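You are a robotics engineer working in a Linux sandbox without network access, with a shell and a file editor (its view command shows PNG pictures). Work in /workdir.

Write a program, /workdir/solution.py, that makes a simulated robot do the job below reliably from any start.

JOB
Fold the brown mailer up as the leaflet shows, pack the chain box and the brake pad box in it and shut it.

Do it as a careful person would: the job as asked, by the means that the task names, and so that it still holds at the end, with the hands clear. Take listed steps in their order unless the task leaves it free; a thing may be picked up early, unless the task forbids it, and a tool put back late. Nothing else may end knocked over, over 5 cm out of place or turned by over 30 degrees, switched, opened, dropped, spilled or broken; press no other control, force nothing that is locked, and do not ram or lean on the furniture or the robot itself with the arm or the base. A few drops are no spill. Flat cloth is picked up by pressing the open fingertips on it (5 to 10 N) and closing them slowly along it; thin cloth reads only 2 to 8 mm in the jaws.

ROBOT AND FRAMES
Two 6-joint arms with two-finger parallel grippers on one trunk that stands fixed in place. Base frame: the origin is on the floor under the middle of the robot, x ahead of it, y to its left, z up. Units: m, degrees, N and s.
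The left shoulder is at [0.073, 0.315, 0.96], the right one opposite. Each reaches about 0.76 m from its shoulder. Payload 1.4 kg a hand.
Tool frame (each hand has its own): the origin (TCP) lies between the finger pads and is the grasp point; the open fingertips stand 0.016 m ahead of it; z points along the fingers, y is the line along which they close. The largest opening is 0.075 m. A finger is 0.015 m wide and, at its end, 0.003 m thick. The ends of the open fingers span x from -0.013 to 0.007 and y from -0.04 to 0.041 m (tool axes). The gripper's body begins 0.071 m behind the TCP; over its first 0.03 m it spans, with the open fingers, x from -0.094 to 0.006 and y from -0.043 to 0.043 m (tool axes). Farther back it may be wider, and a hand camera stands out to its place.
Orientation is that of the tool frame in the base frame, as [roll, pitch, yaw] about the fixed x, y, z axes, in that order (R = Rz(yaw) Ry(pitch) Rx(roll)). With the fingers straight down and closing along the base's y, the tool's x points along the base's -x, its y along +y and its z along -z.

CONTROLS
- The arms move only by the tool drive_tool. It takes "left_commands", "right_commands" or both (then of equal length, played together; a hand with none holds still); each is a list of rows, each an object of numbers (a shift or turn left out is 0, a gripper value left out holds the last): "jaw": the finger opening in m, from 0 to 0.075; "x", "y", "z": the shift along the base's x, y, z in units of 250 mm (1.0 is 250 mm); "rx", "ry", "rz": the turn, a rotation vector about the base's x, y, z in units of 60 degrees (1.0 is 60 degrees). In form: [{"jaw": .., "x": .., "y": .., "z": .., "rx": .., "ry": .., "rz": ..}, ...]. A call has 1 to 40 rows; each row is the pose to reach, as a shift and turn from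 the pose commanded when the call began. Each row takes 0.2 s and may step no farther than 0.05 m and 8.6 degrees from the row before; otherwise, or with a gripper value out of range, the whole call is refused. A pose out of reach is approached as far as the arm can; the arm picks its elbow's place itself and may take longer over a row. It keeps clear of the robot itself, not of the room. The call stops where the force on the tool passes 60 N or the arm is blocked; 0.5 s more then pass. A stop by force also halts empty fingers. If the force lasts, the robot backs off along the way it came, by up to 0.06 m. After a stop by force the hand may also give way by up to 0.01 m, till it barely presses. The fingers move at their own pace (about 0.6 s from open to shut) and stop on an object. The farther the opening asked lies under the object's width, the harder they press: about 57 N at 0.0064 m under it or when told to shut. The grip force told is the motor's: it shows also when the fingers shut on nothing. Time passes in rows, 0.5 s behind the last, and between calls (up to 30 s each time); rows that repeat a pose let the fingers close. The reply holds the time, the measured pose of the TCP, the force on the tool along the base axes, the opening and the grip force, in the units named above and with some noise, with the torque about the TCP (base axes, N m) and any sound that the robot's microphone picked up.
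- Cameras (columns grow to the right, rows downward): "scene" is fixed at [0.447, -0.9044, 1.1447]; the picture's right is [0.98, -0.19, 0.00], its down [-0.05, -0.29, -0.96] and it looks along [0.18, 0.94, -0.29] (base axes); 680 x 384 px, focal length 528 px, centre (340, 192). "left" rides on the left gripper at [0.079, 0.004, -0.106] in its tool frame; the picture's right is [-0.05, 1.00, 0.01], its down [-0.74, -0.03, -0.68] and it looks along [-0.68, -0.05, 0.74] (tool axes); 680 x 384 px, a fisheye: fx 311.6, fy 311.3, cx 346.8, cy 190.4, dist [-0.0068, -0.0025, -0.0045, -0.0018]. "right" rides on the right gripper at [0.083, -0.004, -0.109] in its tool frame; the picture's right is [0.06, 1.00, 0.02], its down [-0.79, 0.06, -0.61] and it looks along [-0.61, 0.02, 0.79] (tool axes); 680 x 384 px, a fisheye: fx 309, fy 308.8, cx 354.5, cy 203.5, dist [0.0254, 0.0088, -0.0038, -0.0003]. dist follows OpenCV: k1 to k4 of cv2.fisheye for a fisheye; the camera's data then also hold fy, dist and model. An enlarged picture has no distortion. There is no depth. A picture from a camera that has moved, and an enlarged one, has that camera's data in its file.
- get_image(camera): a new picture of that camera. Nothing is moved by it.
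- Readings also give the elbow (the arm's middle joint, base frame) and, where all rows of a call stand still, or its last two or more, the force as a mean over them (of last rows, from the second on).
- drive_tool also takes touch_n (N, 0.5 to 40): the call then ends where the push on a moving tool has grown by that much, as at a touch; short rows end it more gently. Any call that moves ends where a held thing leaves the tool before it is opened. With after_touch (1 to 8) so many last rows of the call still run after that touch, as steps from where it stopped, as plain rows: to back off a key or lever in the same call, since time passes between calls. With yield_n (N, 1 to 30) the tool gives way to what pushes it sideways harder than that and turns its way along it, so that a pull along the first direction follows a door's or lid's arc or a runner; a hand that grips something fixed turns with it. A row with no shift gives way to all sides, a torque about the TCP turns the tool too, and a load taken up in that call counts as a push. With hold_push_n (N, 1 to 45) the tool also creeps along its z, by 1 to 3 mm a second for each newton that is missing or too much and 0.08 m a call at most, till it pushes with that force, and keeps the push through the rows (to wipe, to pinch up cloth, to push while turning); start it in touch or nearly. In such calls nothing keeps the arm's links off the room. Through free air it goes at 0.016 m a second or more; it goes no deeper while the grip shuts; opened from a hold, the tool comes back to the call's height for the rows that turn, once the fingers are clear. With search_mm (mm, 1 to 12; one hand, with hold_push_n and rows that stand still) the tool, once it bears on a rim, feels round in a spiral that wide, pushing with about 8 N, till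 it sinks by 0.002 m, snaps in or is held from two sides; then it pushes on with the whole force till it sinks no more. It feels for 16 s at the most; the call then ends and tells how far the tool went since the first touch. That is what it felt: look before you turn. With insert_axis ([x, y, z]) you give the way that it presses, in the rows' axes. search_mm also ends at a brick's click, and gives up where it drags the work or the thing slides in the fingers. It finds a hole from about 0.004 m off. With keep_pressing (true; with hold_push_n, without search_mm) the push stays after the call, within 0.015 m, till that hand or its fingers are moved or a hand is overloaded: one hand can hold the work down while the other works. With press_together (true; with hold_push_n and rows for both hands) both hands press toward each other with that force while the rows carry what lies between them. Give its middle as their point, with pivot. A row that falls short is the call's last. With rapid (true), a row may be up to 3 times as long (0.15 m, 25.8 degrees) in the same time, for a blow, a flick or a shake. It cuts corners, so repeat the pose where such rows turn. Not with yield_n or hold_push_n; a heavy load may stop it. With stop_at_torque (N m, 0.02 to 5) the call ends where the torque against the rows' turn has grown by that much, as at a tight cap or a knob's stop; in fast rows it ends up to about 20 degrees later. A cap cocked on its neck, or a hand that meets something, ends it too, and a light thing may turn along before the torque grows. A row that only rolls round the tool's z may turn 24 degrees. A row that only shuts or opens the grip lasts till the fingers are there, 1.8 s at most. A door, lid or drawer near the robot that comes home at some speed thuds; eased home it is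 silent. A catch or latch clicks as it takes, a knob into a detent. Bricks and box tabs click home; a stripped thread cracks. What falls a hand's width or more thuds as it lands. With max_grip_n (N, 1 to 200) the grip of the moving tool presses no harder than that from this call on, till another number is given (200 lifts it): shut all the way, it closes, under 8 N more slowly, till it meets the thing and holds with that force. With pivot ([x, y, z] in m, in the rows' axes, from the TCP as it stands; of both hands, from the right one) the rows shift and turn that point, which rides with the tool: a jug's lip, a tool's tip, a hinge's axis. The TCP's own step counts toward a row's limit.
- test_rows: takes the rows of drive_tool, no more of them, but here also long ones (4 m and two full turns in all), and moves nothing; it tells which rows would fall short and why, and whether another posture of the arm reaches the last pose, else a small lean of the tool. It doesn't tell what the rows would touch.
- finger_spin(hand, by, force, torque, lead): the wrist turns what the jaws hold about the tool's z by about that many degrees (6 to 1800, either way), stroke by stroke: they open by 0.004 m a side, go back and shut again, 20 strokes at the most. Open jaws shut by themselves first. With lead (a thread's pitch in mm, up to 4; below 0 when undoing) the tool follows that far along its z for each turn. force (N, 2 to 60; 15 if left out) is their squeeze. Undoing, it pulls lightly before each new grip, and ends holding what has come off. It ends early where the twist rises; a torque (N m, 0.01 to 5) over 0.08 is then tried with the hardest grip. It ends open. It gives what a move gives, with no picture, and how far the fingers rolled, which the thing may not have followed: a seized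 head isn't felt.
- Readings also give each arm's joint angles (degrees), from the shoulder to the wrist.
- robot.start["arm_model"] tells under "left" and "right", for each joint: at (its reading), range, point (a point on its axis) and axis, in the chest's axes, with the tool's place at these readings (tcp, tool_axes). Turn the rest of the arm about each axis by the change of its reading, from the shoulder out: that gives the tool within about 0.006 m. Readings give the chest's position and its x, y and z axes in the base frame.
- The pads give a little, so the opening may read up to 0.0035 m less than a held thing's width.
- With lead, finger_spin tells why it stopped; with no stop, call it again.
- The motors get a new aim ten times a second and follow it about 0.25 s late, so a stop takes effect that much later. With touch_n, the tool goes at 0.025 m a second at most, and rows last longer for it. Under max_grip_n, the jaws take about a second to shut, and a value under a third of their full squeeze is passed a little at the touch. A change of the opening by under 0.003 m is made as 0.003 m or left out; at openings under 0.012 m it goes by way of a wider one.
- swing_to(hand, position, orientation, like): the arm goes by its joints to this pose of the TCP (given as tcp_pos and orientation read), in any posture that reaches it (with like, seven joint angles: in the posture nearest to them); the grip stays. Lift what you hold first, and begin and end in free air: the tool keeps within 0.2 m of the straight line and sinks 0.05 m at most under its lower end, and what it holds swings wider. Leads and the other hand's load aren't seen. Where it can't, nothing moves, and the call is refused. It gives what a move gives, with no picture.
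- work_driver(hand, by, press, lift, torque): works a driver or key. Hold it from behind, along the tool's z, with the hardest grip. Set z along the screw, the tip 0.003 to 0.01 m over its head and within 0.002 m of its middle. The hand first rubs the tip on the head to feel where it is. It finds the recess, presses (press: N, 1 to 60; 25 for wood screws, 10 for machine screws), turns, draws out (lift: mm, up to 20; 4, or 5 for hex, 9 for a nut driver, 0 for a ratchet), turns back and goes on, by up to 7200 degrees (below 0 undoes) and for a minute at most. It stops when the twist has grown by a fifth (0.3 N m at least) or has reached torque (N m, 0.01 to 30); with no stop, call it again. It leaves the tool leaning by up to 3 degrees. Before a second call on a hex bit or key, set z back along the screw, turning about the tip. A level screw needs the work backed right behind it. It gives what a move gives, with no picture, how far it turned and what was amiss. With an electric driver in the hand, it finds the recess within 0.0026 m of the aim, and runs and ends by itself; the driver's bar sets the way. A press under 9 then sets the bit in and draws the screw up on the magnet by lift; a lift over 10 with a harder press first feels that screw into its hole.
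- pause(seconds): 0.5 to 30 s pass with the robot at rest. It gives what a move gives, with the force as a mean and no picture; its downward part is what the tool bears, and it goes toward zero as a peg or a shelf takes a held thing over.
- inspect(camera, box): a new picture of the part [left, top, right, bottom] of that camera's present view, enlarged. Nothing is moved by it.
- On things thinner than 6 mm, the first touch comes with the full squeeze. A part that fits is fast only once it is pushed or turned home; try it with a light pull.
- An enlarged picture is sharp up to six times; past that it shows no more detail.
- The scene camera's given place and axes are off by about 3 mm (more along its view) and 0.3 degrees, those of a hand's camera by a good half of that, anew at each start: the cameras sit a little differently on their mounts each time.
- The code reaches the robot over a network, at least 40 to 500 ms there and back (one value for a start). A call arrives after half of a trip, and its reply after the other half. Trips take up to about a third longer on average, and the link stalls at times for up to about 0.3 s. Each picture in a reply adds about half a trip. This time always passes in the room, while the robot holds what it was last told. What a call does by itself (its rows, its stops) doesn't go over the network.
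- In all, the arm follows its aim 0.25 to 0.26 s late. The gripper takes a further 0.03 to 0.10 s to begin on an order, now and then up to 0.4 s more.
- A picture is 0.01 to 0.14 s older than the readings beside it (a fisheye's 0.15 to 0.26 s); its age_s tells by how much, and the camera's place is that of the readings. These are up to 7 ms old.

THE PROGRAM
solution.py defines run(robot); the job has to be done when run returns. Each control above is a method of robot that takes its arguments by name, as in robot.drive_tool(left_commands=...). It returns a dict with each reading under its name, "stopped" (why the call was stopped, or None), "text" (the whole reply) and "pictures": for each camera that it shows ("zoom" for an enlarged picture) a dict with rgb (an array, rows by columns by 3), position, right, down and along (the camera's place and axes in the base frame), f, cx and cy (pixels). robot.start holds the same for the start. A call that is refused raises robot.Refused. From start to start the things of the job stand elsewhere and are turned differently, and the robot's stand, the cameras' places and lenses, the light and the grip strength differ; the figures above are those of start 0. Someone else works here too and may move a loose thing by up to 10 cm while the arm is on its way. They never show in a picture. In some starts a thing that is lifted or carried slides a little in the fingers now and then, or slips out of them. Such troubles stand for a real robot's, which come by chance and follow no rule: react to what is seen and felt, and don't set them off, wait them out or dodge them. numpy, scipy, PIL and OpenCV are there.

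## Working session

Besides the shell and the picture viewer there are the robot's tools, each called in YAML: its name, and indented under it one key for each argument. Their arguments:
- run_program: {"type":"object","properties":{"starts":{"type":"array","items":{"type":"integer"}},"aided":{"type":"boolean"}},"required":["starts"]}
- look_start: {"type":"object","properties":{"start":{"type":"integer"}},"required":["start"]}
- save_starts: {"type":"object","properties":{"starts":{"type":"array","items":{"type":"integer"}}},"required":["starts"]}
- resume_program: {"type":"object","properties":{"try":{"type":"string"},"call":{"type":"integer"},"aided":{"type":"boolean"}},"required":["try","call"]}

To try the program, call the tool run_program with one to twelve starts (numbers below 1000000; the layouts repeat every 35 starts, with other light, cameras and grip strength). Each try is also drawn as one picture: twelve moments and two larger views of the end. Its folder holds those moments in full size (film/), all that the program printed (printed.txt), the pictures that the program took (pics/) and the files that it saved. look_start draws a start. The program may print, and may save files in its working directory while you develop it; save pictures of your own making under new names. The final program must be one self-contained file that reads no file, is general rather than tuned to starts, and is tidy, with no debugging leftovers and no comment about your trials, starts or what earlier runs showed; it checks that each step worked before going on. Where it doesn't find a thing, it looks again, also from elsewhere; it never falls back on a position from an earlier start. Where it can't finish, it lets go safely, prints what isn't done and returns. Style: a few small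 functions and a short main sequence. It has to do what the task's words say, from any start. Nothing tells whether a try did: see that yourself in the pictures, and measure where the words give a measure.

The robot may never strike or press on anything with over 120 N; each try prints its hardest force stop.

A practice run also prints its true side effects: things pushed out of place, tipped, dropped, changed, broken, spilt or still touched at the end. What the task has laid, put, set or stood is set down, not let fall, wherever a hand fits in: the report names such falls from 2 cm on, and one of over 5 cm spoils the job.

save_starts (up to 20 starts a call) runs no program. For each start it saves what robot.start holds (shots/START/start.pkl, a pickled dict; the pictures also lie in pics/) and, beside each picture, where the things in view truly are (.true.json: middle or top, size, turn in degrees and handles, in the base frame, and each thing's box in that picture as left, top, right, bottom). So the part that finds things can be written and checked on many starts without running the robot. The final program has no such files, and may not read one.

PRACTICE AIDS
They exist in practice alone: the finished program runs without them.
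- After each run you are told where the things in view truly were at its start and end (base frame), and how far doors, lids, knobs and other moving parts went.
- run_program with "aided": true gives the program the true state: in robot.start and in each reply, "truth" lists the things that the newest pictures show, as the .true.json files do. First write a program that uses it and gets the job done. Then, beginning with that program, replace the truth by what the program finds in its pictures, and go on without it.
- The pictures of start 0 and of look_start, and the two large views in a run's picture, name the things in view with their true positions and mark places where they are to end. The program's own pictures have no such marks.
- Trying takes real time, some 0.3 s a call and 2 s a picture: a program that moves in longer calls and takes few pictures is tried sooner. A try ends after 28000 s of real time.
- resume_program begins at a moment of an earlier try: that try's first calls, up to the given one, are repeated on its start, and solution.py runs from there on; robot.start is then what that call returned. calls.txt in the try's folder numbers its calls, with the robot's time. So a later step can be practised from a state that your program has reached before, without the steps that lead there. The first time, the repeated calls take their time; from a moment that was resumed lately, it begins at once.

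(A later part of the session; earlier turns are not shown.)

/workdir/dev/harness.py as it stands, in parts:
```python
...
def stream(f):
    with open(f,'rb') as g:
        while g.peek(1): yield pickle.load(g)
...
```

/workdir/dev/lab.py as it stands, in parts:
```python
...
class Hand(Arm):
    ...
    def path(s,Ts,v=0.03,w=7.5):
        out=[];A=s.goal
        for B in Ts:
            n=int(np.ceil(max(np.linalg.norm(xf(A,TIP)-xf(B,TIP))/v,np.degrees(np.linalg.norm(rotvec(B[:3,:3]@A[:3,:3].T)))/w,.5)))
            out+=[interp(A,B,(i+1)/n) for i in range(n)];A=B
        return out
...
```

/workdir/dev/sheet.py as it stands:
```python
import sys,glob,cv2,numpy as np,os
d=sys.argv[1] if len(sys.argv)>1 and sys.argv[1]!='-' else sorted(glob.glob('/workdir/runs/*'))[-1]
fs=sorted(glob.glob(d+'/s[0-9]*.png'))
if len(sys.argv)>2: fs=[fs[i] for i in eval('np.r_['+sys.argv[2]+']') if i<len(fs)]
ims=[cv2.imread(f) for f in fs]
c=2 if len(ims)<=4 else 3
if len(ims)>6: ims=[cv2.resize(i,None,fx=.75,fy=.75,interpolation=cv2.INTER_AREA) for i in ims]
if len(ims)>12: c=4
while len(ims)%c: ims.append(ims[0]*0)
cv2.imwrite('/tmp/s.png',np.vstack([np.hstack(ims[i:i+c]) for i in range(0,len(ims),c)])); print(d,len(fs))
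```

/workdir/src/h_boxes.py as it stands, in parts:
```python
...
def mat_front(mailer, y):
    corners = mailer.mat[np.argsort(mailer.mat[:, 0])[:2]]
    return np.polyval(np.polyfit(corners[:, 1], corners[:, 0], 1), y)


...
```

run_program:
  starts: [0,7,10,31,13,24]
  aided: true

```text
start 0: the program ran to its end; ended at 915 s after 434 calls; force stops 0; side effects: none; picture: runs/072_start0/film.png
truly, at the start (base frame, m): brown mailer middle [0.47, 0.157, 0.738], turned -68.0 degrees; chain box middle [0.553, 0.412, 0.746], turned -140.0 degrees; brown mailer inside top [0.474, 0.158, 0.739], turned -68.0 degrees; brake pad box middle [0.516, -0.217, 0.746], turned 149.0 degrees; brown mailer left inner wall middle [0.397, 0.337, 0.738], turned to 0.0 degrees (shut 90.0, open 0.0); brown mailer left wall top middle [0.41, 0.305, 0.738], turned to 0.0 degrees (shut 90.0, open 0.0); brown mailer left outer wall middle [0.423, 0.273, 0.738], turned to -0.0 degrees (shut 90.0, open 0.0); brown mailer left front ear middle [0.349, 0.23, 0.738], turned to -0.0 degrees (shut 90.0, open 0.0); brown mailer left back ear middle [0.505, 0.294, 0.738], turned to 0.0 degrees (shut 90.0, open 0.0)
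truly, at the end (base frame, m): brown mailer middle [0.406, 0.106, 0.79], turned -96.0 degrees; chain box middle [0.553, 0.412, 0.746], turned -140.0 degrees; brown mailer inside top [0.409, 0.106, 0.786], turned -96.0 degrees; brake pad box middle [0.472, -0.339, 0.746], turned -90.0 degrees; brown mailer front wall middle [0.419, 0.105, 0.854], turned to 84.2 degrees (shut 90.0, open 0.0); brown mailer right front ear middle [0.417, 0.009, 0.832], turned to 77.1 degrees (shut 90.0, open 0.0); brown mailer left front ear middle [0.437, 0.196, 0.831], turned to 84.8 degrees (shut 90.0, open 0.0); brown mailer left outer wall middle [0.441, 0.217, 0.797], turned to 49.7 degrees (shut 90.0, open 0.0); brown mailer right lid wing middle [0.526, -0.012, 0.741], turned to 6.7 degrees (shut 90.0, open 0.0); brown mailer right outer wall middle [0.393, -0.018, 0.79], turned to 0.2 degrees (shut 90.0, open 0.0); brown mailer left inner wall middle [0.486, 0.209, 0.811], turned to 73.6 degrees (shut 90.0, open 0.0); brown mailer right inner wall middle [0.386, -0.087, 0.79], turned to 0.0 degrees (shut 90.0, open 0.0); brown mailer right wall top middle [0.389, -0.053, 0.79], turned to 0.0 degrees (shut 90.0, open 0.0); brown mailer left wall top middle [0.469, 0.235, 0.805], turned to 23.3 degrees (shut 90.0, open 0.0); brown mailer right back ear middle [0.442, 0.009, 0.762], turned to 82.2 degrees (shut 90.0, open 0.0); brown mailer left back ear middle [0.462, 0.194, 0.762], turned to 81.9 degrees (shut 90.0, open 0.0)
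truly, parts that move: brown mailer left inner wall turns from 90 (shut) to 0 (open) degrees: 0 at the start, 0 to 131.8 on the way, 73.6 at the end; brown mailer left wall top turns from 90 (shut) to 0 (open) degrees: 0 at the start, -0.3 to 47.4 on the way, 23.3 at the end; brown mailer left outer wall turns from 90 (shut) to 0 (open) degrees: -0 at the start, -0.1 to 90.8 on the way, 49.7 at the end; brown mailer left front ear turns from 90 (shut) to 0 (open) degrees: -0 at the start, -16.5 to 142.8 on the way, 84.8 at the end; brown mailer left back ear turns from 90 (shut) to 0 (open) degrees: 0 at the start, -11.1 to 138.2 on the way, 81.9 at the end; brown mailer front wall turns from 90 (shut) to 0 (open) degrees: 0 at the start, -3.9 to 142.3 on the way, 84.2 at the end; brown mailer right front ear turns from 90 (shut) to 0 (open) degrees: -0 at the start, -16.5 to 142.2 on the way, 77.1 at the end; brown mailer right outer wall turns from 90 (shut) to 0 (open) degrees: -0 at the start, -0.1 to 0.8 on the way, 0.2 at the end
FAILED S11 locking the left inner wall @433

start 7: the program ran to its end; ended at 565 s after 272 calls; force stops 0; side effects: none; picture: runs/072_start7/film.png
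truly, at the start (base frame, m): brown mailer middle [0.392, -0.135, 0.734], turned -43.0 degrees; chain box middle [0.402, 0.237, 0.742], turned -143.0 degrees; brown mailer inside top [0.394, -0.133, 0.735], turned -43.0 degrees; brake pad box middle [0.435, -0.438, 0.741], turned 167.0 degrees; brown mailer left inner wall middle [0.25, -0.002, 0.734], turned to -0.0 degrees (shut 90.0, open 0.0); brown mailer left wall top middle [0.275, -0.026, 0.734], turned to -0.0 degrees (shut 90.0, open 0.0); brown mailer left outer wall middle [0.301, -0.05, 0.734], turned to -0.0 degrees (shut 90.0, open 0.0); brown mailer left back ear middle [0.367, 0.004, 0.734], turned to 0.0 degrees (shut 90.0, open 0.0); brown mailer left lid wing middle [0.431, 0.06, 0.734], turned to 0.0 degrees (shut 90.0, open 0.0); brown mailer left front ear middle [0.251, -0.119, 0.734], turned to -0.0 degrees (shut 90.0, open 0.0); brown mailer back wall middle [0.45, -0.073, 0.734], turned to -0.0 degrees (shut 90.0, open 0.0); brown mailer lid middle [0.508, -0.012, 0.734], turned to -0.0 degrees (shut 90.0, open 0.0); brown mailer front wall middle [0.333, -0.197, 0.734], turned to 0.0 degrees (shut 90.0, open 0.0); brown mailer tuck flap middle [0.563, 0.046, 0.734], turned to -0.0 degrees (shut 90.0, open 0.0); brown mailer right back ear middle [0.532, -0.152, 0.734], turned to 0.0 degrees (shut 90.0, open 0.0); brown mailer right front ear middle [0.417, -0.275, 0.734], turned to -0.0 degrees (shut 90.0, open 0.0)
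truly, at the end (base frame, m): brown mailer middle [0.452, -0.009, 0.761], turned -86.0 degrees; chain box middle [0.41, 0.36, 0.742], turned 89.0 degrees; brown mailer inside top [0.456, -0.009, 0.76], turned -86.0 degrees; brake pad box middle [0.435, -0.438, 0.741], turned 167.0 degrees; brown mailer left front ear middle [0.408, 0.102, 0.815], turned to -1.2 degrees (shut 90.0, open 0.0); brown mailer left inner wall middle [0.437, 0.184, 0.759], turned to -1.0 degrees (shut 90.0, open 0.0); brown mailer left outer wall middle [0.443, 0.115, 0.761], turned to -0.0 degrees (shut 90.0, open 0.0); brown mailer right front ear middle [0.424, -0.125, 0.815], turned to -1.2 degrees (shut 90.0, open 0.0); brown mailer front wall middle [0.417, -0.012, 0.816], turned to 83.9 degrees (shut 90.0, open 0.0); brown mailer left back ear middle [0.521, 0.11, 0.735], turned to 0.1 degrees (shut 90.0, open 0.0); brown mailer right outer wall middle [0.46, -0.134, 0.761], turned to 0.2 degrees (shut 90.0, open 0.0); brown mailer left lid wing middle [0.607, 0.107, 0.734], turned to 0.1 degrees (shut 90.0, open 0.0); brown mailer right wall top middle [0.463, -0.169, 0.761], turned to 0.0 degrees (shut 90.0, open 0.0); brown mailer back wall middle [0.53, -0.004, 0.734], turned to 29.0 degrees (shut 90.0, open 0.0); brown mailer right inner wall middle [0.465, -0.203, 0.761], turned to -0.0 degrees (shut 90.0, open 0.0); brown mailer right back ear middle [0.537, -0.117, 0.734], turned to 0.0 degrees (shut 90.0, open 0.0)
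truly, parts that move: brown mailer left inner wall turns from 90 (shut) to 0 (open) degrees: -0 at the start, -1.4 to 6.3 on the way, -1 at the end; brown mailer left wall top turns from 90 (shut) to 0 (open) degrees: -0 at the start, -6.2 to -0 on the way, -1.2 at the end; brown mailer left outer wall turns from 90 (shut) to 0 (open) degrees: -0 at the start, -2.2 to 0.8 on the way, -0 at the end; brown mailer left back ear turns from 90 (shut) to 0 (open) degrees: 0 at the start, 0 to 0.1 on the way, 0.1 at the end; brown mailer left lid wing turns from 90 (shut) to 0 (open) degrees: 0 at the start, 0 to 0.2 on the way, 0.1 at the end; brown mailer left front ear turns from 90 (shut) to 0 (open) degrees: -0 at the start, -12.7 to 0.1 on the way, -1.2 at the end; brown mailer back wall turns from 90 (shut) to 0 (open) degrees: -0 at the start, -0 to 79.5 on the way, 29 at the end; brown mailer lid turns from 90 (shut) to 0 (open) degrees: -0 at the start, -8 to 4.9 on the way, -0.5 at the end
FAILED S6 raising the back wall @272

start 10: the program ran to its end; ended at 235 s after 173 calls; force stops 0; side effects: none; picture: runs/072_start10/film.png
truly, at the start (base frame, m): brown mailer middle [0.331, 0.026, 0.742], turned -104.0 degrees; chain box middle [0.27, 0.413, 0.75], turned -180.0 degrees; brown mailer inside top [0.335, 0.025, 0.743], turned -104.0 degrees; brake pad box middle [0.413, -0.234, 0.749], turned 34.0 degrees; brown mailer left inner wall middle [0.379, 0.214, 0.742], turned to 0.0 degrees (shut 90.0, open 0.0); brown mailer left wall top middle [0.371, 0.181, 0.742], turned to 0.0 degrees (shut 90.0, open 0.0); brown mailer left front ear middle [0.278, 0.157, 0.742], turned to -0.0 degrees (shut 90.0, open 0.0); brown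 mailer left outer wall middle [0.362, 0.147, 0.742], turned to -0.0 degrees (shut 90.0, open 0.0); brown mailer left back ear middle [0.441, 0.115, 0.742], turned to 0.0 degrees (shut 90.0, open 0.0); brown mailer right front ear middle [0.222, -0.063, 0.742], turned to -0.0 degrees (shut 90.0, open 0.0); brown mailer right outer wall middle [0.3, -0.095, 0.742], turned to -0.0 degrees (shut 90.0, open 0.0); brown mailer right wall top middle [0.292, -0.129, 0.742], turned to 0.0 degrees (shut 90.0, open 0.0); brown mailer right inner wall middle [0.283, -0.162, 0.742], turned to 0.0 degrees (shut 90.0, open 0.0); brown mailer front wall middle [0.249, 0.047, 0.742], turned to 0.0 degrees (shut 90.0, open 0.0); brown mailer right back ear middle [0.385, -0.105, 0.742], turned to 0.0 degrees (shut 90.0, open 0.0); brown mailer back wall middle [0.414, 0.005, 0.742], turned to -0.0 degrees (shut 90.0, open 0.0)
truly, at the end (base frame, m): brown mailer middle [0.427, -0.003, 0.742], turned -92.0 degrees; chain box middle [0.27, 0.413, 0.75], turned -180.0 degrees; brown mailer inside top [0.431, -0.003, 0.743], turned -92.0 degrees; brake pad box middle [0.343, -0.333, 0.749], turned 90.0 degrees; brown mailer left front ear middle [0.348, 0.114, 0.742], turned to 0.4 degrees (shut 90.0, open 0.0); brown mailer right back ear middle [0.507, -0.12, 0.742], turned to -0.0 degrees (shut 90.0, open 0.0); brown mailer right outer wall middle [0.423, -0.128, 0.742], turned to 0.0 degrees (shut 90.0, open 0.0); brown mailer right wall top middle [0.421, -0.163, 0.742], turned to 0.3 degrees (shut 90.0, open 0.0); brown mailer left wall top middle [0.434, 0.157, 0.742], turned to 0.0 degrees (shut 90.0, open 0.0); brown mailer right inner wall middle [0.42, -0.197, 0.742],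 turned to 0.1 degrees (shut 90.0, open 0.0); brown mailer left outer wall middle [0.432, 0.122, 0.742], turned to 0.0 degrees (shut 90.0, open 0.0); brown mailer left inner wall middle [0.435, 0.191, 0.742], turned to 0.0 degrees (shut 90.0, open 0.0); brown mailer right lid wing middle [0.593, -0.115, 0.742], turned to 0.6 degrees (shut 90.0, open 0.0); brown mailer right front ear middle [0.339, -0.113, 0.742], turned to 0.2 degrees (shut 90.0, open 0.0); brown mailer back wall middle [0.513, -0.006, 0.742], turned to 0.0 degrees (shut 90.0, open 0.0); brown mailer front wall middle [0.342, 0.0, 0.742], turned to 0.0 degrees (shut 90.0, open 0.0)
truly, parts that move: brown mailer left inner wall turns from 90 (shut) to 0 (open) degrees: 0 at the start, 0 to 0 on the way, 0 at the end; brown mailer left wall top turns from 90 (shut) to 0 (open) degrees: 0 at the start, 0 to 0 on the way, 0 at the end; brown mailer left front ear turns from 90 (shut) to 0 (open) degrees: -0 at the start, -0 to 1.4 on the way, 0.4 at the end; brown mailer left outer wall turns from 90 (shut) to 0 (open) degrees: -0 at the start, -0 to 0.1 on the way, 0 at the end; brown mailer left back ear turns from 90 (shut) to 0 (open) degrees: 0 at the start, 0 to 0 on the way, 0 at the end; brown mailer right front ear turns from 90 (shut) to 0 (open) degrees: -0 at the start, -0 to 0.2 on the way, 0.2 at the end; brown mailer right outer wall turns from 90 (shut) to 0 (open) degrees: -0 at the start, -0 to 0.3 on the way, 0 at the end; brown mailer right wall top turns from 90 (shut) to 0 (open) degrees: 0 at the start, 0 to 0.4 on the way, 0.3 at the end
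FAILED S2 laying the blank square @173 laying the blank square failed: it did not come out right

start 31: the program ran to its end; ended at 584 s after 288 calls; force stops 0; side effects: none; picture: runs/072_start31/film.png
truly, at the start (base frame, m): brown mailer middle [0.4, -0.008, 0.734], turned -179.0 degrees; chain box middle [0.373, 0.236, 0.742], turned -19.0 degrees; brown mailer inside top [0.4, -0.012, 0.736], turned -179.0 degrees; brake pad box middle [0.348, -0.402, 0.74], turned 125.0 degrees; brown mailer lid middle [0.404, -0.177, 0.734], turned to -0.0 degrees (shut 90.0, open 0.0); brown mailer right lid wing middle [0.298, -0.18, 0.734], turned to 0.0 degrees (shut 90.0, open 0.0); brown mailer back wall middle [0.402, -0.094, 0.734], turned to -0.0 degrees (shut 90.0, open 0.0); brown mailer tuck flap middle [0.405, -0.257, 0.734], turned to -0.0 degrees (shut 90.0, open 0.0); brown mailer right back ear middle [0.288, -0.094, 0.734], turned to 0.0 degrees (shut 90.0, open 0.0); brown mailer left lid wing middle [0.509, -0.175, 0.734], turned to 0.0 degrees (shut 90.0, open 0.0); brown mailer left back ear middle [0.516, -0.09, 0.734], turned to 0.0 degrees (shut 90.0, open 0.0); brown mailer right outer wall middle [0.275, -0.01, 0.734], turned to -0.0 degrees (shut 90.0, open 0.0); brown mailer right wall top middle [0.24, -0.011, 0.734], turned to -0.0 degrees (shut 90.0, open 0.0); brown mailer right inner wall middle [0.206, -0.012, 0.734], turned to -0.0 degrees (shut 90.0, open 0.0); brown mailer left outer wall middle [0.525, -0.005, 0.734], turned to -0.0 degrees (shut 90.0, open 0.0); brown mailer front wall middle [0.398, 0.077, 0.734], turned to 0.0 degrees (shut 90.0, open 0.0)
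truly, at the end (base frame, m): brown mailer middle [0.449, -0.003, 0.762], turned -88.0 degrees; chain box middle [0.344, 0.361, 0.742], turned -90.0 degrees; brown mailer inside top [0.453, -0.003, 0.761], turned -88.0 degrees; brake pad box middle [0.348, -0.402, 0.74], turned 125.0 degrees; brown mailer left front ear middle [0.41, 0.109, 0.817], turned to -1.1 degrees (shut 90.0, open 0.0); brown mailer left inner wall middle [0.439, 0.191, 0.761], turned to -0.9 degrees (shut 90.0, open 0.0); brown mailer left outer wall middle [0.443, 0.122, 0.762], turned to -0.2 degrees (shut 90.0, open 0.0); brown mailer right front ear middle [0.419, -0.118, 0.817], turned to -1.1 degrees (shut 90.0, open 0.0); brown mailer left back ear middle [0.52, 0.114, 0.735], turned to 0.1 degrees (shut 90.0, open 0.0); brown mailer front wall middle [0.415, -0.005, 0.818], turned to 84.5 degrees (shut 90.0, open 0.0); brown mailer right outer wall middle [0.454, -0.128, 0.762], turned to 0.1 degrees (shut 90.0, open 0.0); brown mailer right wall top middle [0.456, -0.163, 0.762], turned to 0.0 degrees (shut 90.0, open 0.0); brown mailer left lid wing middle [0.606, 0.109, 0.735], turned to 0.1 degrees (shut 90.0, open 0.0); brown mailer right inner wall middle [0.457, -0.197, 0.762], turned to -0.0 degrees (shut 90.0, open 0.0); brown mailer back wall middle [0.527, 0.0, 0.735], turned to 30.4 degrees (shut 90.0, open 0.0); brown mailer right back ear middle [0.53, -0.113, 0.734], turned to 0.0 degrees (shut 90.0, open 0.0)
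truly, parts that move: brown mailer lid turns from 90 (shut) to 0 (open) degrees: -0 at the start, -8 to 5.1 on the way, 0 at the end; brown mailer right lid wing turns from 90 (shut) to 0 (open) degrees: 0 at the start, 0 to 42.7 on the way, 17.8 at the end; brown mailer back wall turns from 90 (shut) to 0 (open) degrees: -0 at the start, -0 to 80.5 on the way, 30.4 at the end; brown mailer tuck flap turns from 90 (shut) to 0 (open) degrees: -0 at the start, -8.2 to -0 on the way, -1 at the end; brown mailer right back ear turns from 90 (shut) to 0 (open) degrees: 0 at the start, -0.1 to 0.2 on the way, 0 at the end; brown mailer left lid wing turns from 90 (shut) to 0 (open) degrees: 0 at the start, 0 to 0.1 on the way, 0.1 at the end; brown mailer left back ear turns from 90 (shut) to 0 (open) degrees: 0 at the start, 0 to 0.1 on the way, 0.1 at the end; brown mailer right outer wall turns from 90 (shut) to 0 (open) degrees: -0 at the start, -0 to 0.8 on the way, 0.1 at the end
FAILED S6 raising the back wall @288

start 13: the program ran to its end; ended at 956 s after 446 calls; force stops 1, the hardest at 66 N; side effects: none; picture: runs/072_start13/film.png
truly, at the start (base frame, m): brown mailer middle [0.421, 0.018, 0.748], turned -94.0 degrees; chain box middle [0.41, 0.432, 0.756], turned -71.0 degrees; brown mailer inside top [0.425, 0.018, 0.749], turned -94.0 degrees; brake pad box middle [0.425, -0.266, 0.754], turned -121.0 degrees; brown mailer right front ear middle [0.329, -0.089, 0.748], turned to -0.0 degrees (shut 90.0, open 0.0); brown mailer front wall middle [0.336, 0.024, 0.748], turned to 0.0 degrees (shut 90.0, open 0.0); brown mailer right outer wall middle [0.412, -0.107, 0.748], turned to -0.0 degrees (shut 90.0, open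 0.0); brown mailer right wall top middle [0.409, -0.141, 0.748], turned to 0.0 degrees (shut 90.0, open 0.0); brown mailer right inner wall middle [0.407, -0.176, 0.748], turned to 0.0 degrees (shut 90.0, open 0.0); brown mailer left front ear middle [0.346, 0.138, 0.748], turned to -0.0 degrees (shut 90.0, open 0.0); brown mailer right back ear middle [0.497, -0.102, 0.748], turned to 0.0 degrees (shut 90.0, open 0.0); brown mailer left wall top middle [0.434, 0.177, 0.748], turned to 0.0 degrees (shut 90.0, open 0.0); brown mailer left outer wall middle [0.431, 0.143, 0.748], turned to -0.0 degrees (shut 90.0, open 0.0); brown mailer left inner wall middle [0.436, 0.212, 0.748], turned to 0.0 degrees (shut 90.0, open 0.0); brown mailer back wall middle [0.507, 0.011, 0.748], turned to -0.0 degrees (shut 90.0, open 0.0); brown mailer left back ear middle [0.514, 0.125, 0.748], turned to 0.0 degrees (shut 90.0, open 0.0)
truly, at the end (base frame, m): brown mailer middle [0.422, 0.087, 0.748], turned -89.0 degrees; chain box middle [0.41, 0.432, 0.756], turned -71.0 degrees; brown mailer inside top [0.426, 0.087, 0.749], turned -89.0 degrees; brake pad box middle [0.34, -0.333, 0.754], turned -90.0 degrees; brown mailer right lid wing middle [0.487, -0.017, 0.863], turned to 13.4 degrees (shut 90.0, open 0.0); brown mailer tuck flap middle [0.501, 0.088, 0.942], turned to -0.8 degrees (shut 90.0, open 0.0); brown mailer right front ear middle [0.39, -0.006, 0.78], turned to 85.0 degrees (shut 90.0, open 0.0); brown mailer right inner wall middle [0.425, -0.107, 0.751], turned to 3.1 degrees (shut 90.0, open 0.0); brown mailer right wall top middle [0.424, -0.073, 0.748], turned to 3.3 degrees (shut 90.0, open 0.0); brown mailer right back ear middle [0.458, -0.005,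 0.781], turned to 83.7 degrees (shut 90.0, open 0.0); brown mailer left lid wing middle [0.489, 0.193, 0.862], turned to 0.6 degrees (shut 90.0, open 0.0); brown mailer right outer wall middle [0.424, -0.038, 0.748], turned to -0.4 degrees (shut 90.0, open 0.0); brown mailer lid middle [0.491, 0.088, 0.862], turned to 0.1 degrees (shut 90.0, open 0.0); brown mailer left inner wall middle [0.42, 0.191, 0.816], turned to 73.2 degrees (shut 90.0, open 0.0); brown mailer left wall top middle [0.42, 0.22, 0.8], turned to 32.7 degrees (shut 90.0, open 0.0); brown mailer front wall middle [0.365, 0.086, 0.779], turned to 85.3 degrees (shut 90.0, open 0.0)
truly, parts that move: brown mailer right front ear turns from 90 (shut) to 0 (open) degrees: -0 at the start, -18.6 to 143.9 on the way, 85 at the end; brown mailer front wall turns from 90 (shut) to 0 (open) degrees: 0 at the start, 0 to 143 on the way, 85.3 at the end; brown mailer right outer wall turns from 90 (shut) to 0 (open) degrees: -0 at the start, -12.5 to 11 on the way, -0.4 at the end; brown mailer right wall top turns from 90 (shut) to 0 (open) degrees: 0 at the start, -0.7 to 12.7 on the way, 3.3 at the end; brown mailer right inner wall turns from 90 (shut) to 0 (open) degrees: 0 at the start, -0.4 to 17.6 on the way, 3.1 at the end; brown mailer left front ear turns from 90 (shut) to 0 (open) degrees: -0 at the start, -18.6 to 144.5 on the way, 89.4 at the end; brown mailer right back ear turns from 90 (shut) to 0 (open) degrees: 0 at the start, -14.3 to 141.7 on the way, 83.7 at the end; brown mailer left wall top turns from 90 (shut) to 0 (open) degrees: 0 at the start, -0.3 to 62.5 on the way, 32.7 at the end
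FAILED S11 locking the left inner wall @446

start 24: the program ran to its end; ended at 949 s after 457 calls; force stops 1, the hardest at 65 N; side effects: none; picture: runs/072_start24/film.png
truly, at the start (base frame, m): brown mailer middle [0.466, 0.01, 0.749], turned -93.0 degrees; chain box middle [0.536, 0.38, 0.757], turned -96.0 degrees; brown mailer inside top [0.47, 0.009, 0.75], turned -93.0 degrees; brake pad box middle [0.469, -0.284, 0.756], turned 110.0 degrees; brown mailer left front ear middle [0.387, 0.127, 0.749], turned to -0.0 degrees (shut 90.0, open 0.0); brown mailer left wall top middle [0.473, 0.169, 0.749], turned to 0.0 degrees (shut 90.0, open 0.0); brown mailer left inner wall middle [0.474, 0.204, 0.749], turned to 0.0 degrees (shut 90.0, open 0.0); brown mailer left outer wall middle [0.471, 0.134, 0.749], turned to -0.0 degrees (shut 90.0, open 0.0); brown mailer right front ear middle [0.377, -0.1, 0.749], turned to -0.0 degrees (shut 90.0, open 0.0); brown mailer front wall middle [0.381, 0.013, 0.749], turned to 0.0 degrees (shut 90.0, open 0.0); brown mailer right outer wall middle [0.46, -0.115, 0.749], turned to -0.0 degrees (shut 90.0, open 0.0); brown mailer right wall top middle [0.459, -0.15, 0.749], turned to 0.0 degrees (shut 90.0, open 0.0); brown mailer right inner wall middle [0.457, -0.184, 0.749], turned to 0.0 degrees (shut 90.0, open 0.0); brown mailer left back ear middle [0.555, 0.12, 0.749], turned to 0.0 degrees (shut 90.0, open 0.0); brown mailer right back ear middle [0.545, -0.108, 0.749], turned to 0.0 degrees (shut 90.0, open 0.0); brown mailer back wall middle [0.551, 0.006, 0.749], turned to -0.0 degrees (shut 90.0, open 0.0)
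truly, at the end (base frame, m): brown mailer middle [0.418, 0.078, 0.749], turned -94.0 degrees; chain box middle [0.536, 0.38, 0.757], turned -96.0 degrees; brown mailer inside top [0.422, 0.078, 0.75], turned -94.0 degrees; brake pad box middle [0.379, -0.331, 0.756], turned -90.0 degrees; brown mailer right lid wing middle [0.478, -0.031, 0.864], turned to 15.1 degrees (shut 90.0, open 0.0); brown mailer left wall top middle [0.428, 0.211, 0.802], turned to 31.9 degrees (shut 90.0, open 0.0); brown mailer right inner wall middle [0.404, -0.115, 0.753], turned to -1.6 degrees (shut 90.0, open 0.0); brown mailer left inner wall middle [0.426, 0.183, 0.817], turned to 72.9 degrees (shut 90.0, open 0.0); brown mailer right wall top middle [0.407, -0.081, 0.749], turned to 7.2 degrees (shut 90.0, open 0.0); brown mailer right front ear middle [0.38, -0.011, 0.78], turned to 84.5 degrees (shut 90.0, open 0.0); brown mailer left lid wing middle [0.499, 0.178, 0.863], turned to 0.2 degrees (shut 90.0, open 0.0); brown mailer right back ear middle [0.447, -0.016, 0.782], turned to 84.9 degrees (shut 90.0, open 0.0); brown mailer right outer wall middle [0.409, -0.046, 0.749], turned to 0.0 degrees (shut 90.0, open 0.0); brown mailer left outer wall middle [0.426, 0.191, 0.774], turned to 51.7 degrees (shut 90.0, open 0.0); brown mailer left front ear middle [0.393, 0.172, 0.78], turned to 85.8 degrees (shut 90.0, open 0.0); brown mailer left back ear middle [0.46, 0.168, 0.782], turned to 83.3 degrees (shut 90.0, open 0.0)
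truly, parts that move: brown mailer left front ear turns from 90 (shut) to 0 (open) degrees: -0 at the start, -26.5 to 144 on the way, 85.8 at the end; brown mailer left wall top turns from 90 (shut) to 0 (open) degrees: 0 at the start, -0.3 to 59.9 on the way, 31.9 at the end; brown mailer left inner wall turns from 90 (shut) to 0 (open) degrees: 0 at the start, 0 to 132.4 on the way, 72.9 at the end; brown mailer left outer wall turns from 90 (shut) to 0 (open) degrees: -0 at the start, -0 to 90.5 on the way, 51.7 at the end; brown mailer right front ear turns from 90 (shut) to 0 (open) degrees: -0 at the start, -26.5 to 143.2 on the way, 84.5 at the end; brown mailer front wall turns from 90 (shut) to 0 (open) degrees: 0 at the start, 0 to 145.9 on the way, 87.5 at the end; brown mailer right outer wall turns from 90 (shut) to 0 (open) degrees: -0 at the start, -12.8 to 11 on the way, 0 at the end; brown mailer right wall top turns from 90 (shut) to 0 (open) degrees: 0 at the start, -0.6 to 15.7 on the way, 7.2 at the end
FAILED S11 locking the left inner wall @457
```

```bash
cd /workdir; dev/lg 072 3 | cut -c1-1300
```

```text
== 072_start0 S3@145 #162 rw=16/14 S4@162 #185 bw=35/34 S5@185 #196 f=33/34 [-8,3,0] #220 fw=83/85 [3,4,-1] S6@220 #228 fw=82/85 #247 bw=84/83 S7@247 #272 bw=78/77 rbe=87/82 S8@272 #289 fw=80/80 rfe=88/85 S9@289 #297 fw=76/80 #314 lbe=84/82 S10@314 #331 lfe=86/85 S11@331 #355 fw=85/85 bw=83/84 liw=38/36 >>#373 stopped in row 2 (left hand): the held thing left the tool; the commanded pose is now the measured one >>#375 trouble @375 row 1 steps farther than a row can; nothing moved #389 bw=76/78 low=50/50 lwt=25/24 liw=66/74 observe failed trouble @401 the mailer does not look as it should observe failed trouble @423 the mailer does not look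 as it should
== 072_start10
== 072_start13 S3@112 #129 rw=16/16 S4@129 #152 bw=34/34 S5@152 #163 f=32/34 [-8,2,0] #187 fw=84/85 [0,3,1] S6@187 #214 bw=86/143 S7@214 #222 bw=86/84 #239 bw=77/76 rbe=88/84 S8@239 #256 fw=83/81 rfe=90/86 S9@256 #281 lbe=85/83 rfe=94/86 S10@281 #298 lfe=89/86 rfe=95/86 S11@298 #322 fw=87/86 bw=86/85 liw=39/34 rfe=94/86 >>#341 stopped in row 2 (left hand): the held thing left the tool; the commanded pose is now the measured one >>#349 stopped in row 6 (right hand): the force on the tool passed its limit at 66 N (the readings are from af trouble @349 a move fell short (stopped in row 6 (right hand): the force on the tool passed its limit at 66 N (the readings are from after the stop); the commanded #364 low=52/52 lwt=35/34 liw=66/73 rfe=93/84 #371 rfe=93/84 #431 low=53/90 liw=65/73 rfe=93/85 not done @431 [421.5 96.4 -89.6] M[1.9 1. -0.9] tilt1 lbe=83 liw=73 lwt=33 lw=1 rbe=84 rfe=85 riw=1 row=-2 rwt=1 rw=13 tf=-1 >>#436 right hand OOR: row 10 (row 10: the arm would meet the other arm; short by 0.015 m and 0.0 degrees) trouble @436 a move fell short (out of reach)
== 072_start24 S3@115 #132 rw=15/16 S4@132 #155 bw=32/33 S5@155 #166 f=32/33 [-6,3,-1] #190 fw=87/87 [0,4,-1] S6@190 #217 bw=83/140 S7@217 #225 bw=83/82 [1,5,0] #242 bw=76/75 rbe=89/86 S8@242 #259 fw=84/82 rfe=89/85 S9@259 #284 lbe=85/83 S10@284 #301 lfe=89/86 S11@301 #325 fw=82/88 bw=82/82 liw=38/35 >>#344 stopped in row 2 (left hand): the held thing left the tool; the commanded pose is now the measured one >>#351 stopped in row 11 (right hand): the force on the tool passed its limit at 65 N (the readings are from a trouble @351 a move fell short (stopped in row 11 (right hand): the force on the tool passed its limit at 65 N (the readings are from after the stop); the commande #366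 fw=85/88 low=51/52 lwt=35/34 liw=66/73 #373 liw=64/73 #433 low=53/90 liw=65/73 not done @433 [419.8 78.7 -93.9] M[2. -2.1 0.5] tilt1 lbe=83 liw=73 lwt=32 rbe=85 rfe=84 row=-3 rwt=2 rw=15 tf=-1 #442 low=52/90 liw=63/73 trouble @447 a place is out of reach for the left hand
== 072_start31 S3@145 #162 rw=17/17 S4@162 #185 bw=34/34 S5@185 #196 f=32/33 [-6,1,0] #220 fw=84/85 S6@220 observe failed trouble @234 the mailer does not look as it should observe failed trouble @256 the mailer does not look as it should observe failed trouble @278 the mailer does not look as it should
== 072_start7 S3@129 #146 rw=16/17 S4@146 #169 bw=33/33 S5@169 #180 f=33/33 [-8,2,0] #204 fw=84/84 [1,3,1] S6@204 observe failed trouble @218 the mailer does not look as it should observe failed trouble @240 the mailer does not look as it should observe failed trouble @262 the mailer does not look as it should
```

```bash
cd /workdir && dev/tr 181 212 072_start7 | grep -E 'tilt|M\[' | cut -c1-150; echo; dev/tr 324 350 072_start13 | cut -c1-150; echo; dev/tr 398 429 072_start13 | cut -c1-160
```

```text
#185 L[13 40 9] e[3 3 6] w26 | M[426 -3 -90] bw=31 fw=4 tilt=9
#186 L[4 32 -8] e[-5 -6 -12] p[0 0 -28] w26 | fw=24 tilt=0
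#206 L[-185 -14 129] e[0 1 -1] w26 | M[434 -3 -90] tilt=31
#209 L[-198 -9 2] e[-3 -9 -1] p[0 0 -28] w70 | liw=4 lwt=-6 tilt=27

#324 L[-241 -12 8] e[-1 -2 1] w0 | 
#325 L[-169 -10 6] e[1 0 0] w0 | liw=42 lwt=7 low=3
#326 L[-169 -10 10] e[1 0 -1] w0 | 
#327 L[-169 -9 23] e[-2 1 -4] w0 | liw=39 low=12
#328 L[-162 -9 41] e[-2 1 -1] p[0 0 1] w0 | low=24
#329 L[-153 -10 53] e[0 0 1] p[0 0 1] w10 | liw=42 low=38
#330 L[-142 -9 61] e[2 1 2] p[1 0 1] w20 | low=49
#331 L[-132 -11 64] e[0 -1 3] p[0 -1 1] w32 | lwt=9 liw=48 low=56
#332 L[-117 -11 66] e[1 -1 4] p[0 -1 1] w43 | liw=52 low=66 lbe=85
#333 L[-100 -11 66] e[1 -1 2] w43 | lwt=11 liw=54 low=76 lbe=87
#334 L[-87 -11 70] e[0 -1 3] w35 | lwt=9 liw=48 low=87 lfe=89 lbe=89
#335 L[-83 -11 67] e[1 -1 2] p[0 0 -1] w35 | lwt=13 liw=59 low=90
#336 L[-82 -11 60] e[-1 -1 0] p[0 0 -1] w35 | lwt=22 liw=76
#337 L[-81 -10 58] e[-2 0 2] p[0 1 -1] w35 | liw=88
#338 L[-77 -9 53] e[1 1 1] p[0 1 -2] w35 | liw=102
#339 L[-80 -8 45] e[2 2 1] p[0 0 -3] w29 | lwt=20 liw=118
#340 L[-84 -9 36] e[1 1 0] p[0 0 -3] w23 | liw=133
#341 L[-85 -8 29] e[3 2 1] p[0 0 -4] w16 R[43 35 3] e[-3 7 0] p[0 0 -28] w0 | M[428 -7 -90] liw=125 lwt=43
#341 >> stopped in row 2 (left hand): the held thing left the tool; the commanded pose is now the measured one
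#342 L[-86 -8 28] e[2 2 0] p[0 0 -4] w16 R[51 24 -13] e[5 -4 -16] p[0 0 -28] w0 | 
#343 L[-86 -9 29] e[2 1 1] w11 | lwt=48
#344 L[-88 -10 28] e[0 0 0] w8 R[44 29 4] e[-2 1 1] w0 | M[425 -7 -91] liw=121 lwt=58
#345 R[90 -24 65] e[10 -17 -13] w0 | rfe=84
#346 R[194 -33 116] e[9 -18 -14] w0 | 
#347 R[195 -34 117] e[10 -19 -13] w60 | 
#348 L[-98 -11 27] e[-10 -1 -1] w9 R[153 -23 -1] e[31 -18 -4] w59 | M[427 6 -91] liw=119 lwt=61
#349 L[-100 -10 28] e[-12 0 0] w9 R[154 -18 5] e[32 -13 2] p[0 0 -28] w60 | 
#349 >> stopped in row 6 (right hand): the force on the tool passed its limit at 66 N (the readings are from after the stop); the commanded pose is no

#398 L[-77 -10 57] e[2 0 1] p[0 0 1] w35 | lwt=36 liw=76 low=88
#399 L[-79 -10 54] e[-1 0 2] p[0 0 1] w35 | lwt=40 liw=87 low=86
#400 L[-81 -10 47] e[1 0 3] p[0 0 1] w29 | lwt=42 liw=97 low=88
#401 L[-83 -10 38] e[1 0 2] p[0 -1 0] w23 | lwt=47 liw=108
#402 L[-87 -10 29] e[1 0 1] p[0 -1 0] w17 | liw=119 low=90 lwt=52
#403 L[-88 -10 29] e[0 0 1] w10 | liw=123 lwt=54
#404 L[-89 -11 29] e[-1 0 1] w8 R[45 28 4] e[0 0 1] w0 | lwt=58
#405 R[78 -4 79] e[-1 3 1] w0 | liw=121
#406 R[187 -16 128] e[2 -1 -2] w0 | 
#407 R[186 -15 131] e[1 0 1] w60 | 
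#408 R[121 -6 5] e[-1 -1 2] w60 | 
#409 R[126 -13 -5] e[4 -8 -8] p[0 0 -28] w60 | 
#410 L[-94 -10 28] e[5 2 0] w31 | liw=119 lwt=52
#411 L[-89 -10 51] e[5 2 -1] w31 | row=7 tilt=7
#412 L[-101 -11 50] e[-6 1 -2] p[-10 0 0] w31 R[128 -13 -6] e[6 -8 -9] p[5 0 -28] w60 | liw=122 lwt=57
#413 L[-105 -11 21] e[-6 1 4] p[-10 0 0] w31 | row=-0 liw=117 lwt=62 tilt=0
#414 L[-95 -10 18] e[3 2 0] w31 R[126 -14 -5] e[4 -9 -8] p[0 0 -28] w60 | lwt=58
#415 L[-90 -11 17] e[3 1 0] w31 | lwt=55
#416 L[-94 -10 27] e[5 2 -1] w31 | row=3 liw=120 tilt=3
#417 L[-90 -10 50] e[5 2 -2] w31 | M[425 7 -88] row=11 tilt=11
#418 L[-99 -11 50] e[-4 1 -2] p[-10 0 0] w32 R[128 -13 -5] e[6 -8 -8] p[5 0 -28] w60 | liw=122 lwt=58
#419 L[-105 -12 17] e[-6 0 0] p[-10 0 0] w31 | M[425 9 -88] row=0 tilt=0
#420 L[-95 -11 18] e[3 1 1] w31 R[126 -14 -5] e[4 -8 -8] p[0 0 -28] w60 | liw=119
#421 L[-90 -11 18] e[3 1 1] w31 | liw=117 lwt=53
#422 L[-93 -10 28] e[6 2 0] w31 | row=3 liw=120 tilt=3
#423 L[-90 -10 51] e[5 2 -1] w31 | M[425 7 -88] row=11 tilt=11
#424 L[-100 -12 50] e[-5 0 -3] p[-10 0 0] w32 R[127 -14 -6] e[5 -9 -8] p[5 0 -28] w60 | liw=122 lwt=58
#425 L[-105 -13 16] e[-6 -1 -1] p[-10 0 0] w31 | M[424 9 -88] row=-0 liw=120 lwt=60 tilt=0
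#426 L[-96 -11 17] e[3 1 0] w31 R[126 -14 -5] e[4 -9 -8] p[0 0 -28] w60 | lwt=57
#427 L[-90 -12 18] e[3 0 1] w31 | liw=117 lwt=53
#428 L[-142 -12 123] e[43 3 -7] w32 R[111 -14 1] e[-11 -9 -2] p[0 0 -28] w60 | M[418 75 -89] riw=18 rwt=13 lwt=43 row=-12 tilt=22
#429 L[-149 11 207] e[0 0 0] w75 R[116 -13 -2] e[-6 -8 -5] p[0 0 -28] w60 | M[423 95 -91] riw=1 rwt=1 row=-2 rw=13 liw=73 lwt=33 lbe=83 tilt=1
```

```bash
cd /workdir && dev/tr 100 175 072_start10 | grep -E 'M\[' | sed -E 's/^(#[0-9]+).*\|/\1/' | tr '\n' ' '; python - <<'E'
import sys;sys.path.insert(0,'dev')
from harness import *
for r in (0,7,10,13,24,31):
    e=next(iter(stream(f'runs/072_start{r}/ck.pkl')));print(r,mat_front(e[2],0).round(),end='; ')
E
python dev/sheet.py runs/072_start13 0:4
```

```text
#106 M[326 26 -104] #107 M[331 24 -104] #108 M[338 22 -104] #109 M[356 18 -100] #110 M[365 14 -98] #112 M[367 14 -99] #113 M[369 14 -99] #115 M[372 15 -100] #116 M[374 15 -101] #117 M[429 -26 -92] #130 M[428 -24 -92] #132 M[429 -21 -92] #133 M[428 -19 -93] #134 M[427 -16 -93] #136 M[427 -11 -94] #152 M[427 -7 -94] #153 M[429 -3 -95] #166 M[427 -3 -94] #167 M[425 -4 -94] #168 M[421 -4 -92] 0 396.0; 7 299.0; 10 220.0; 13 243.0; 24 345.0; 31 221.0; runs/072_start13 3
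```

View /tmp/s.png

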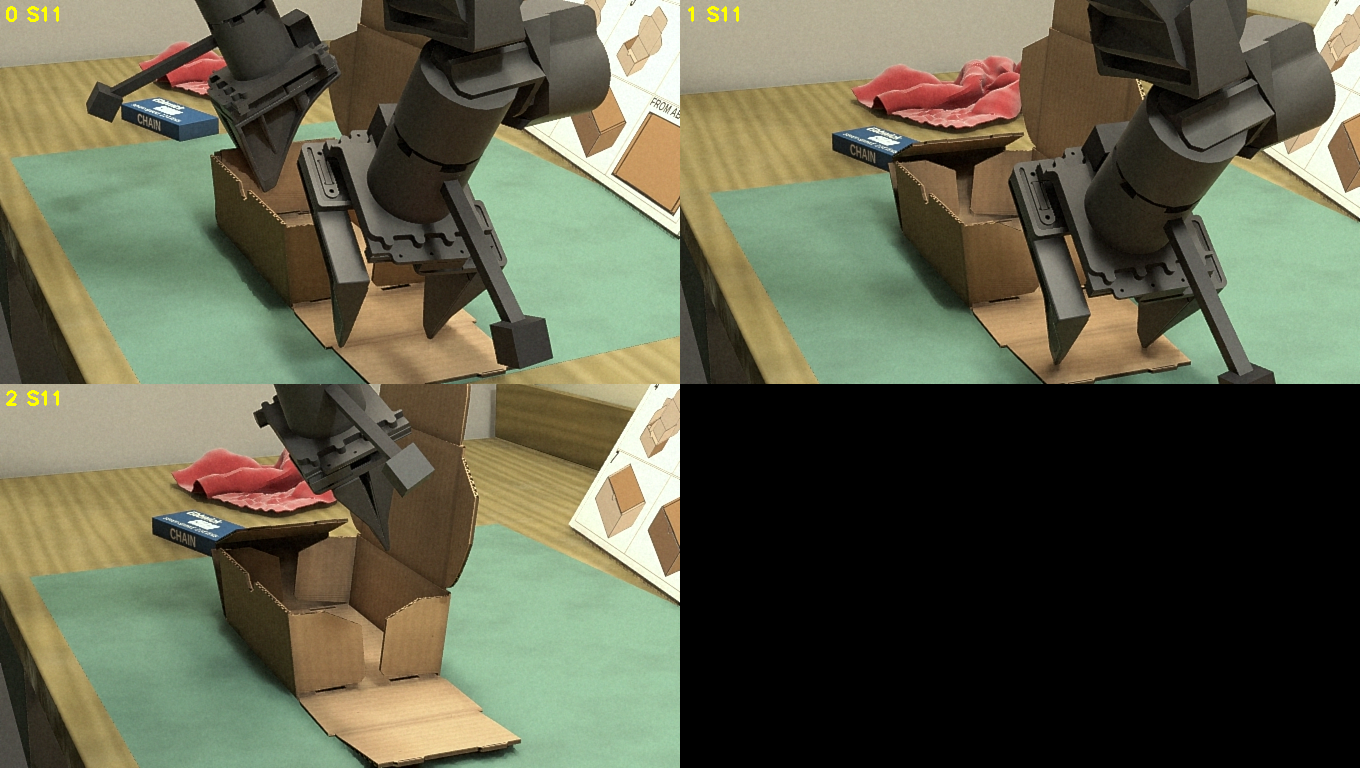

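```bash
cd /workdir && dev/tr 104 118 072_start10 | cut -c1-150; echo; dev/tr 366 376 072_start0 | cut -c1-130|grep -v '>>'; dev/tr 338 346 072_start24 | sed -E 's/^(#[0-9]+).*\|/\1/' | grep -v '>>'| tr '\n' ' '
```

```text
#104 L[-147 -63 0] e[-3 -4 0] p[0 0 -3] w0 R[145 63 0] e[2 4 0] p[0 0 -3] w0 | 
#105 L[-146 -59 0] e[-4 -4 0] p[0 0 -3] w0 R[147 66 0] e[4 -4 0] p[0 0 -3] w0 | 
#106 L[-144 -57 0] e[-4 -7 0] p[0 0 -3] w0 R[146 72 0] e[5 -8 0] p[0 0 -3] w0 | M[326 26 -104]
#107 L[-144 -52 0] e[-5 -7 0] p[0 0 -3] w0 R[147 80 0] e[7 -11 0] p[0 0 -3] w0 | M[331 24 -104]
#108 L[-143 -46 1] e[-5 -6 1] p[0 0 -3] w0 R[147 89 0] e[8 -13 0] p[0 0 -2] w0 | M[338 22 -104]
#109 L[-138 -38 0] e[-3 -3 0] p[0 0 -3] w0 R[140 110 0] e[3 -2 0] p[0 0 -1] w0 | M[356 18 -100]
#110 L[-135 -32 0] e[-1 -2 0] p[0 0 -3] w0 R[140 116 0] e[4 -6 0] p[0 0 -3] w0 | M[365 14 -98]
#111 L[-135 -31 0] e[-3 -6 0] p[0 0 -3] w0 R[141 117 -1] e[6 -16 -1] p[0 0 -3] w0 | 
#112 L[-136 -28 0] e[-5 -8 0] p[0 0 -3] w0 | M[367 14 -99]
#113 L[-137 -25 1] e[-8 -10 1] p[0 0 -3] w0 R[141 119 -1] e[9 -35 -1] p[0 0 2] w0 | M[369 14 -99]
#114 L[-138 -22 3] e[-11 -12 3] p[0 0 -2] w0 R[141 120 -1] e[10 -44 -1] p[0 0 4] w0 | 
#115 L[-139 -18 4] e[-14 -14 4] p[0 0 -1] w0 R[141 121 -1] e[12 -53 -1] p[0 0 6] w0 | M[372 15 -100]
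#116 L[-140 -14 4] e[-17 -14 4] w0 R[141 122 -1] e[14 -62 -1] p[0 0 9] w0 | M[374 15 -101]
#117 L[-104 27 -1] e[19 26 -1] p[5 4 0] w0 R[87 291 91] e[-41 106 91] p[-4 19 9] w0 | M[429 -26 -92]
#118 L[-119 -7 -1] e[4 -8 -1] p[1 -2 0] w0 R[152 176 2] e[24 -8 2] p[7 -9 9] w0 | 

#366 L[-100 -11 67] e[1 -1 2] p[2 1 -1] w43 | liw=55 low=79 lfe=88 lbe=87
#367 L[-88 -9 68] e[0 1 1] p[2 1 -1] w35 | liw=49 low=90 lfe=90 lbe=90
#368 L[-84 -8 65] e[0 2 1] p[2 1 -2] w35 | lwt=14 liw=64
#369 L[-80 -8 62] e[1 2 2] p[3 1 -2] w35 | lwt=17 liw=77 lfe=96 lbe=94
#370 L[-77 -8 58] e[2 2 1] p[3 0 -3] w35 | liw=92
#371 L[-76 -8 53] e[3 2 1] p[3 0 -3] w35 | liw=105
#372 L[-79 -11 44] e[2 -1 0] p[3 0 -4] w29 | lwt=12 liw=126 lfe=90 lbe=90
#373 L[-85 -10 37] e[0 0 1] p[3 0 -5] w22 R[38 32 4] e[-4 4 1] p[0 0 -28] w0 | liw=132 lwt=22
#374 L[-83 -11 36] e[2 -1 0] p[3 0 -5] w22 R[44 17 -12] e[2 -10 -15] p[0 0 -28] w0 | 
#375 L[-88 -10 27] e[0 0 -1] p[3 0 -5] w15 R[35 38 3] e[-7 10 0] p[0 0 -28] w0 | liw=124 lwt=47
#338 lwt=18 liw=63 #339 lwt=20 liw=74 #340 liw=87 #341 liw=101 #342 lwt=15 liw=124 #343 liw=132 lwt=19 #344 liw=125 lwt=42 #345 lwt=43 #346 lwt=50 
```

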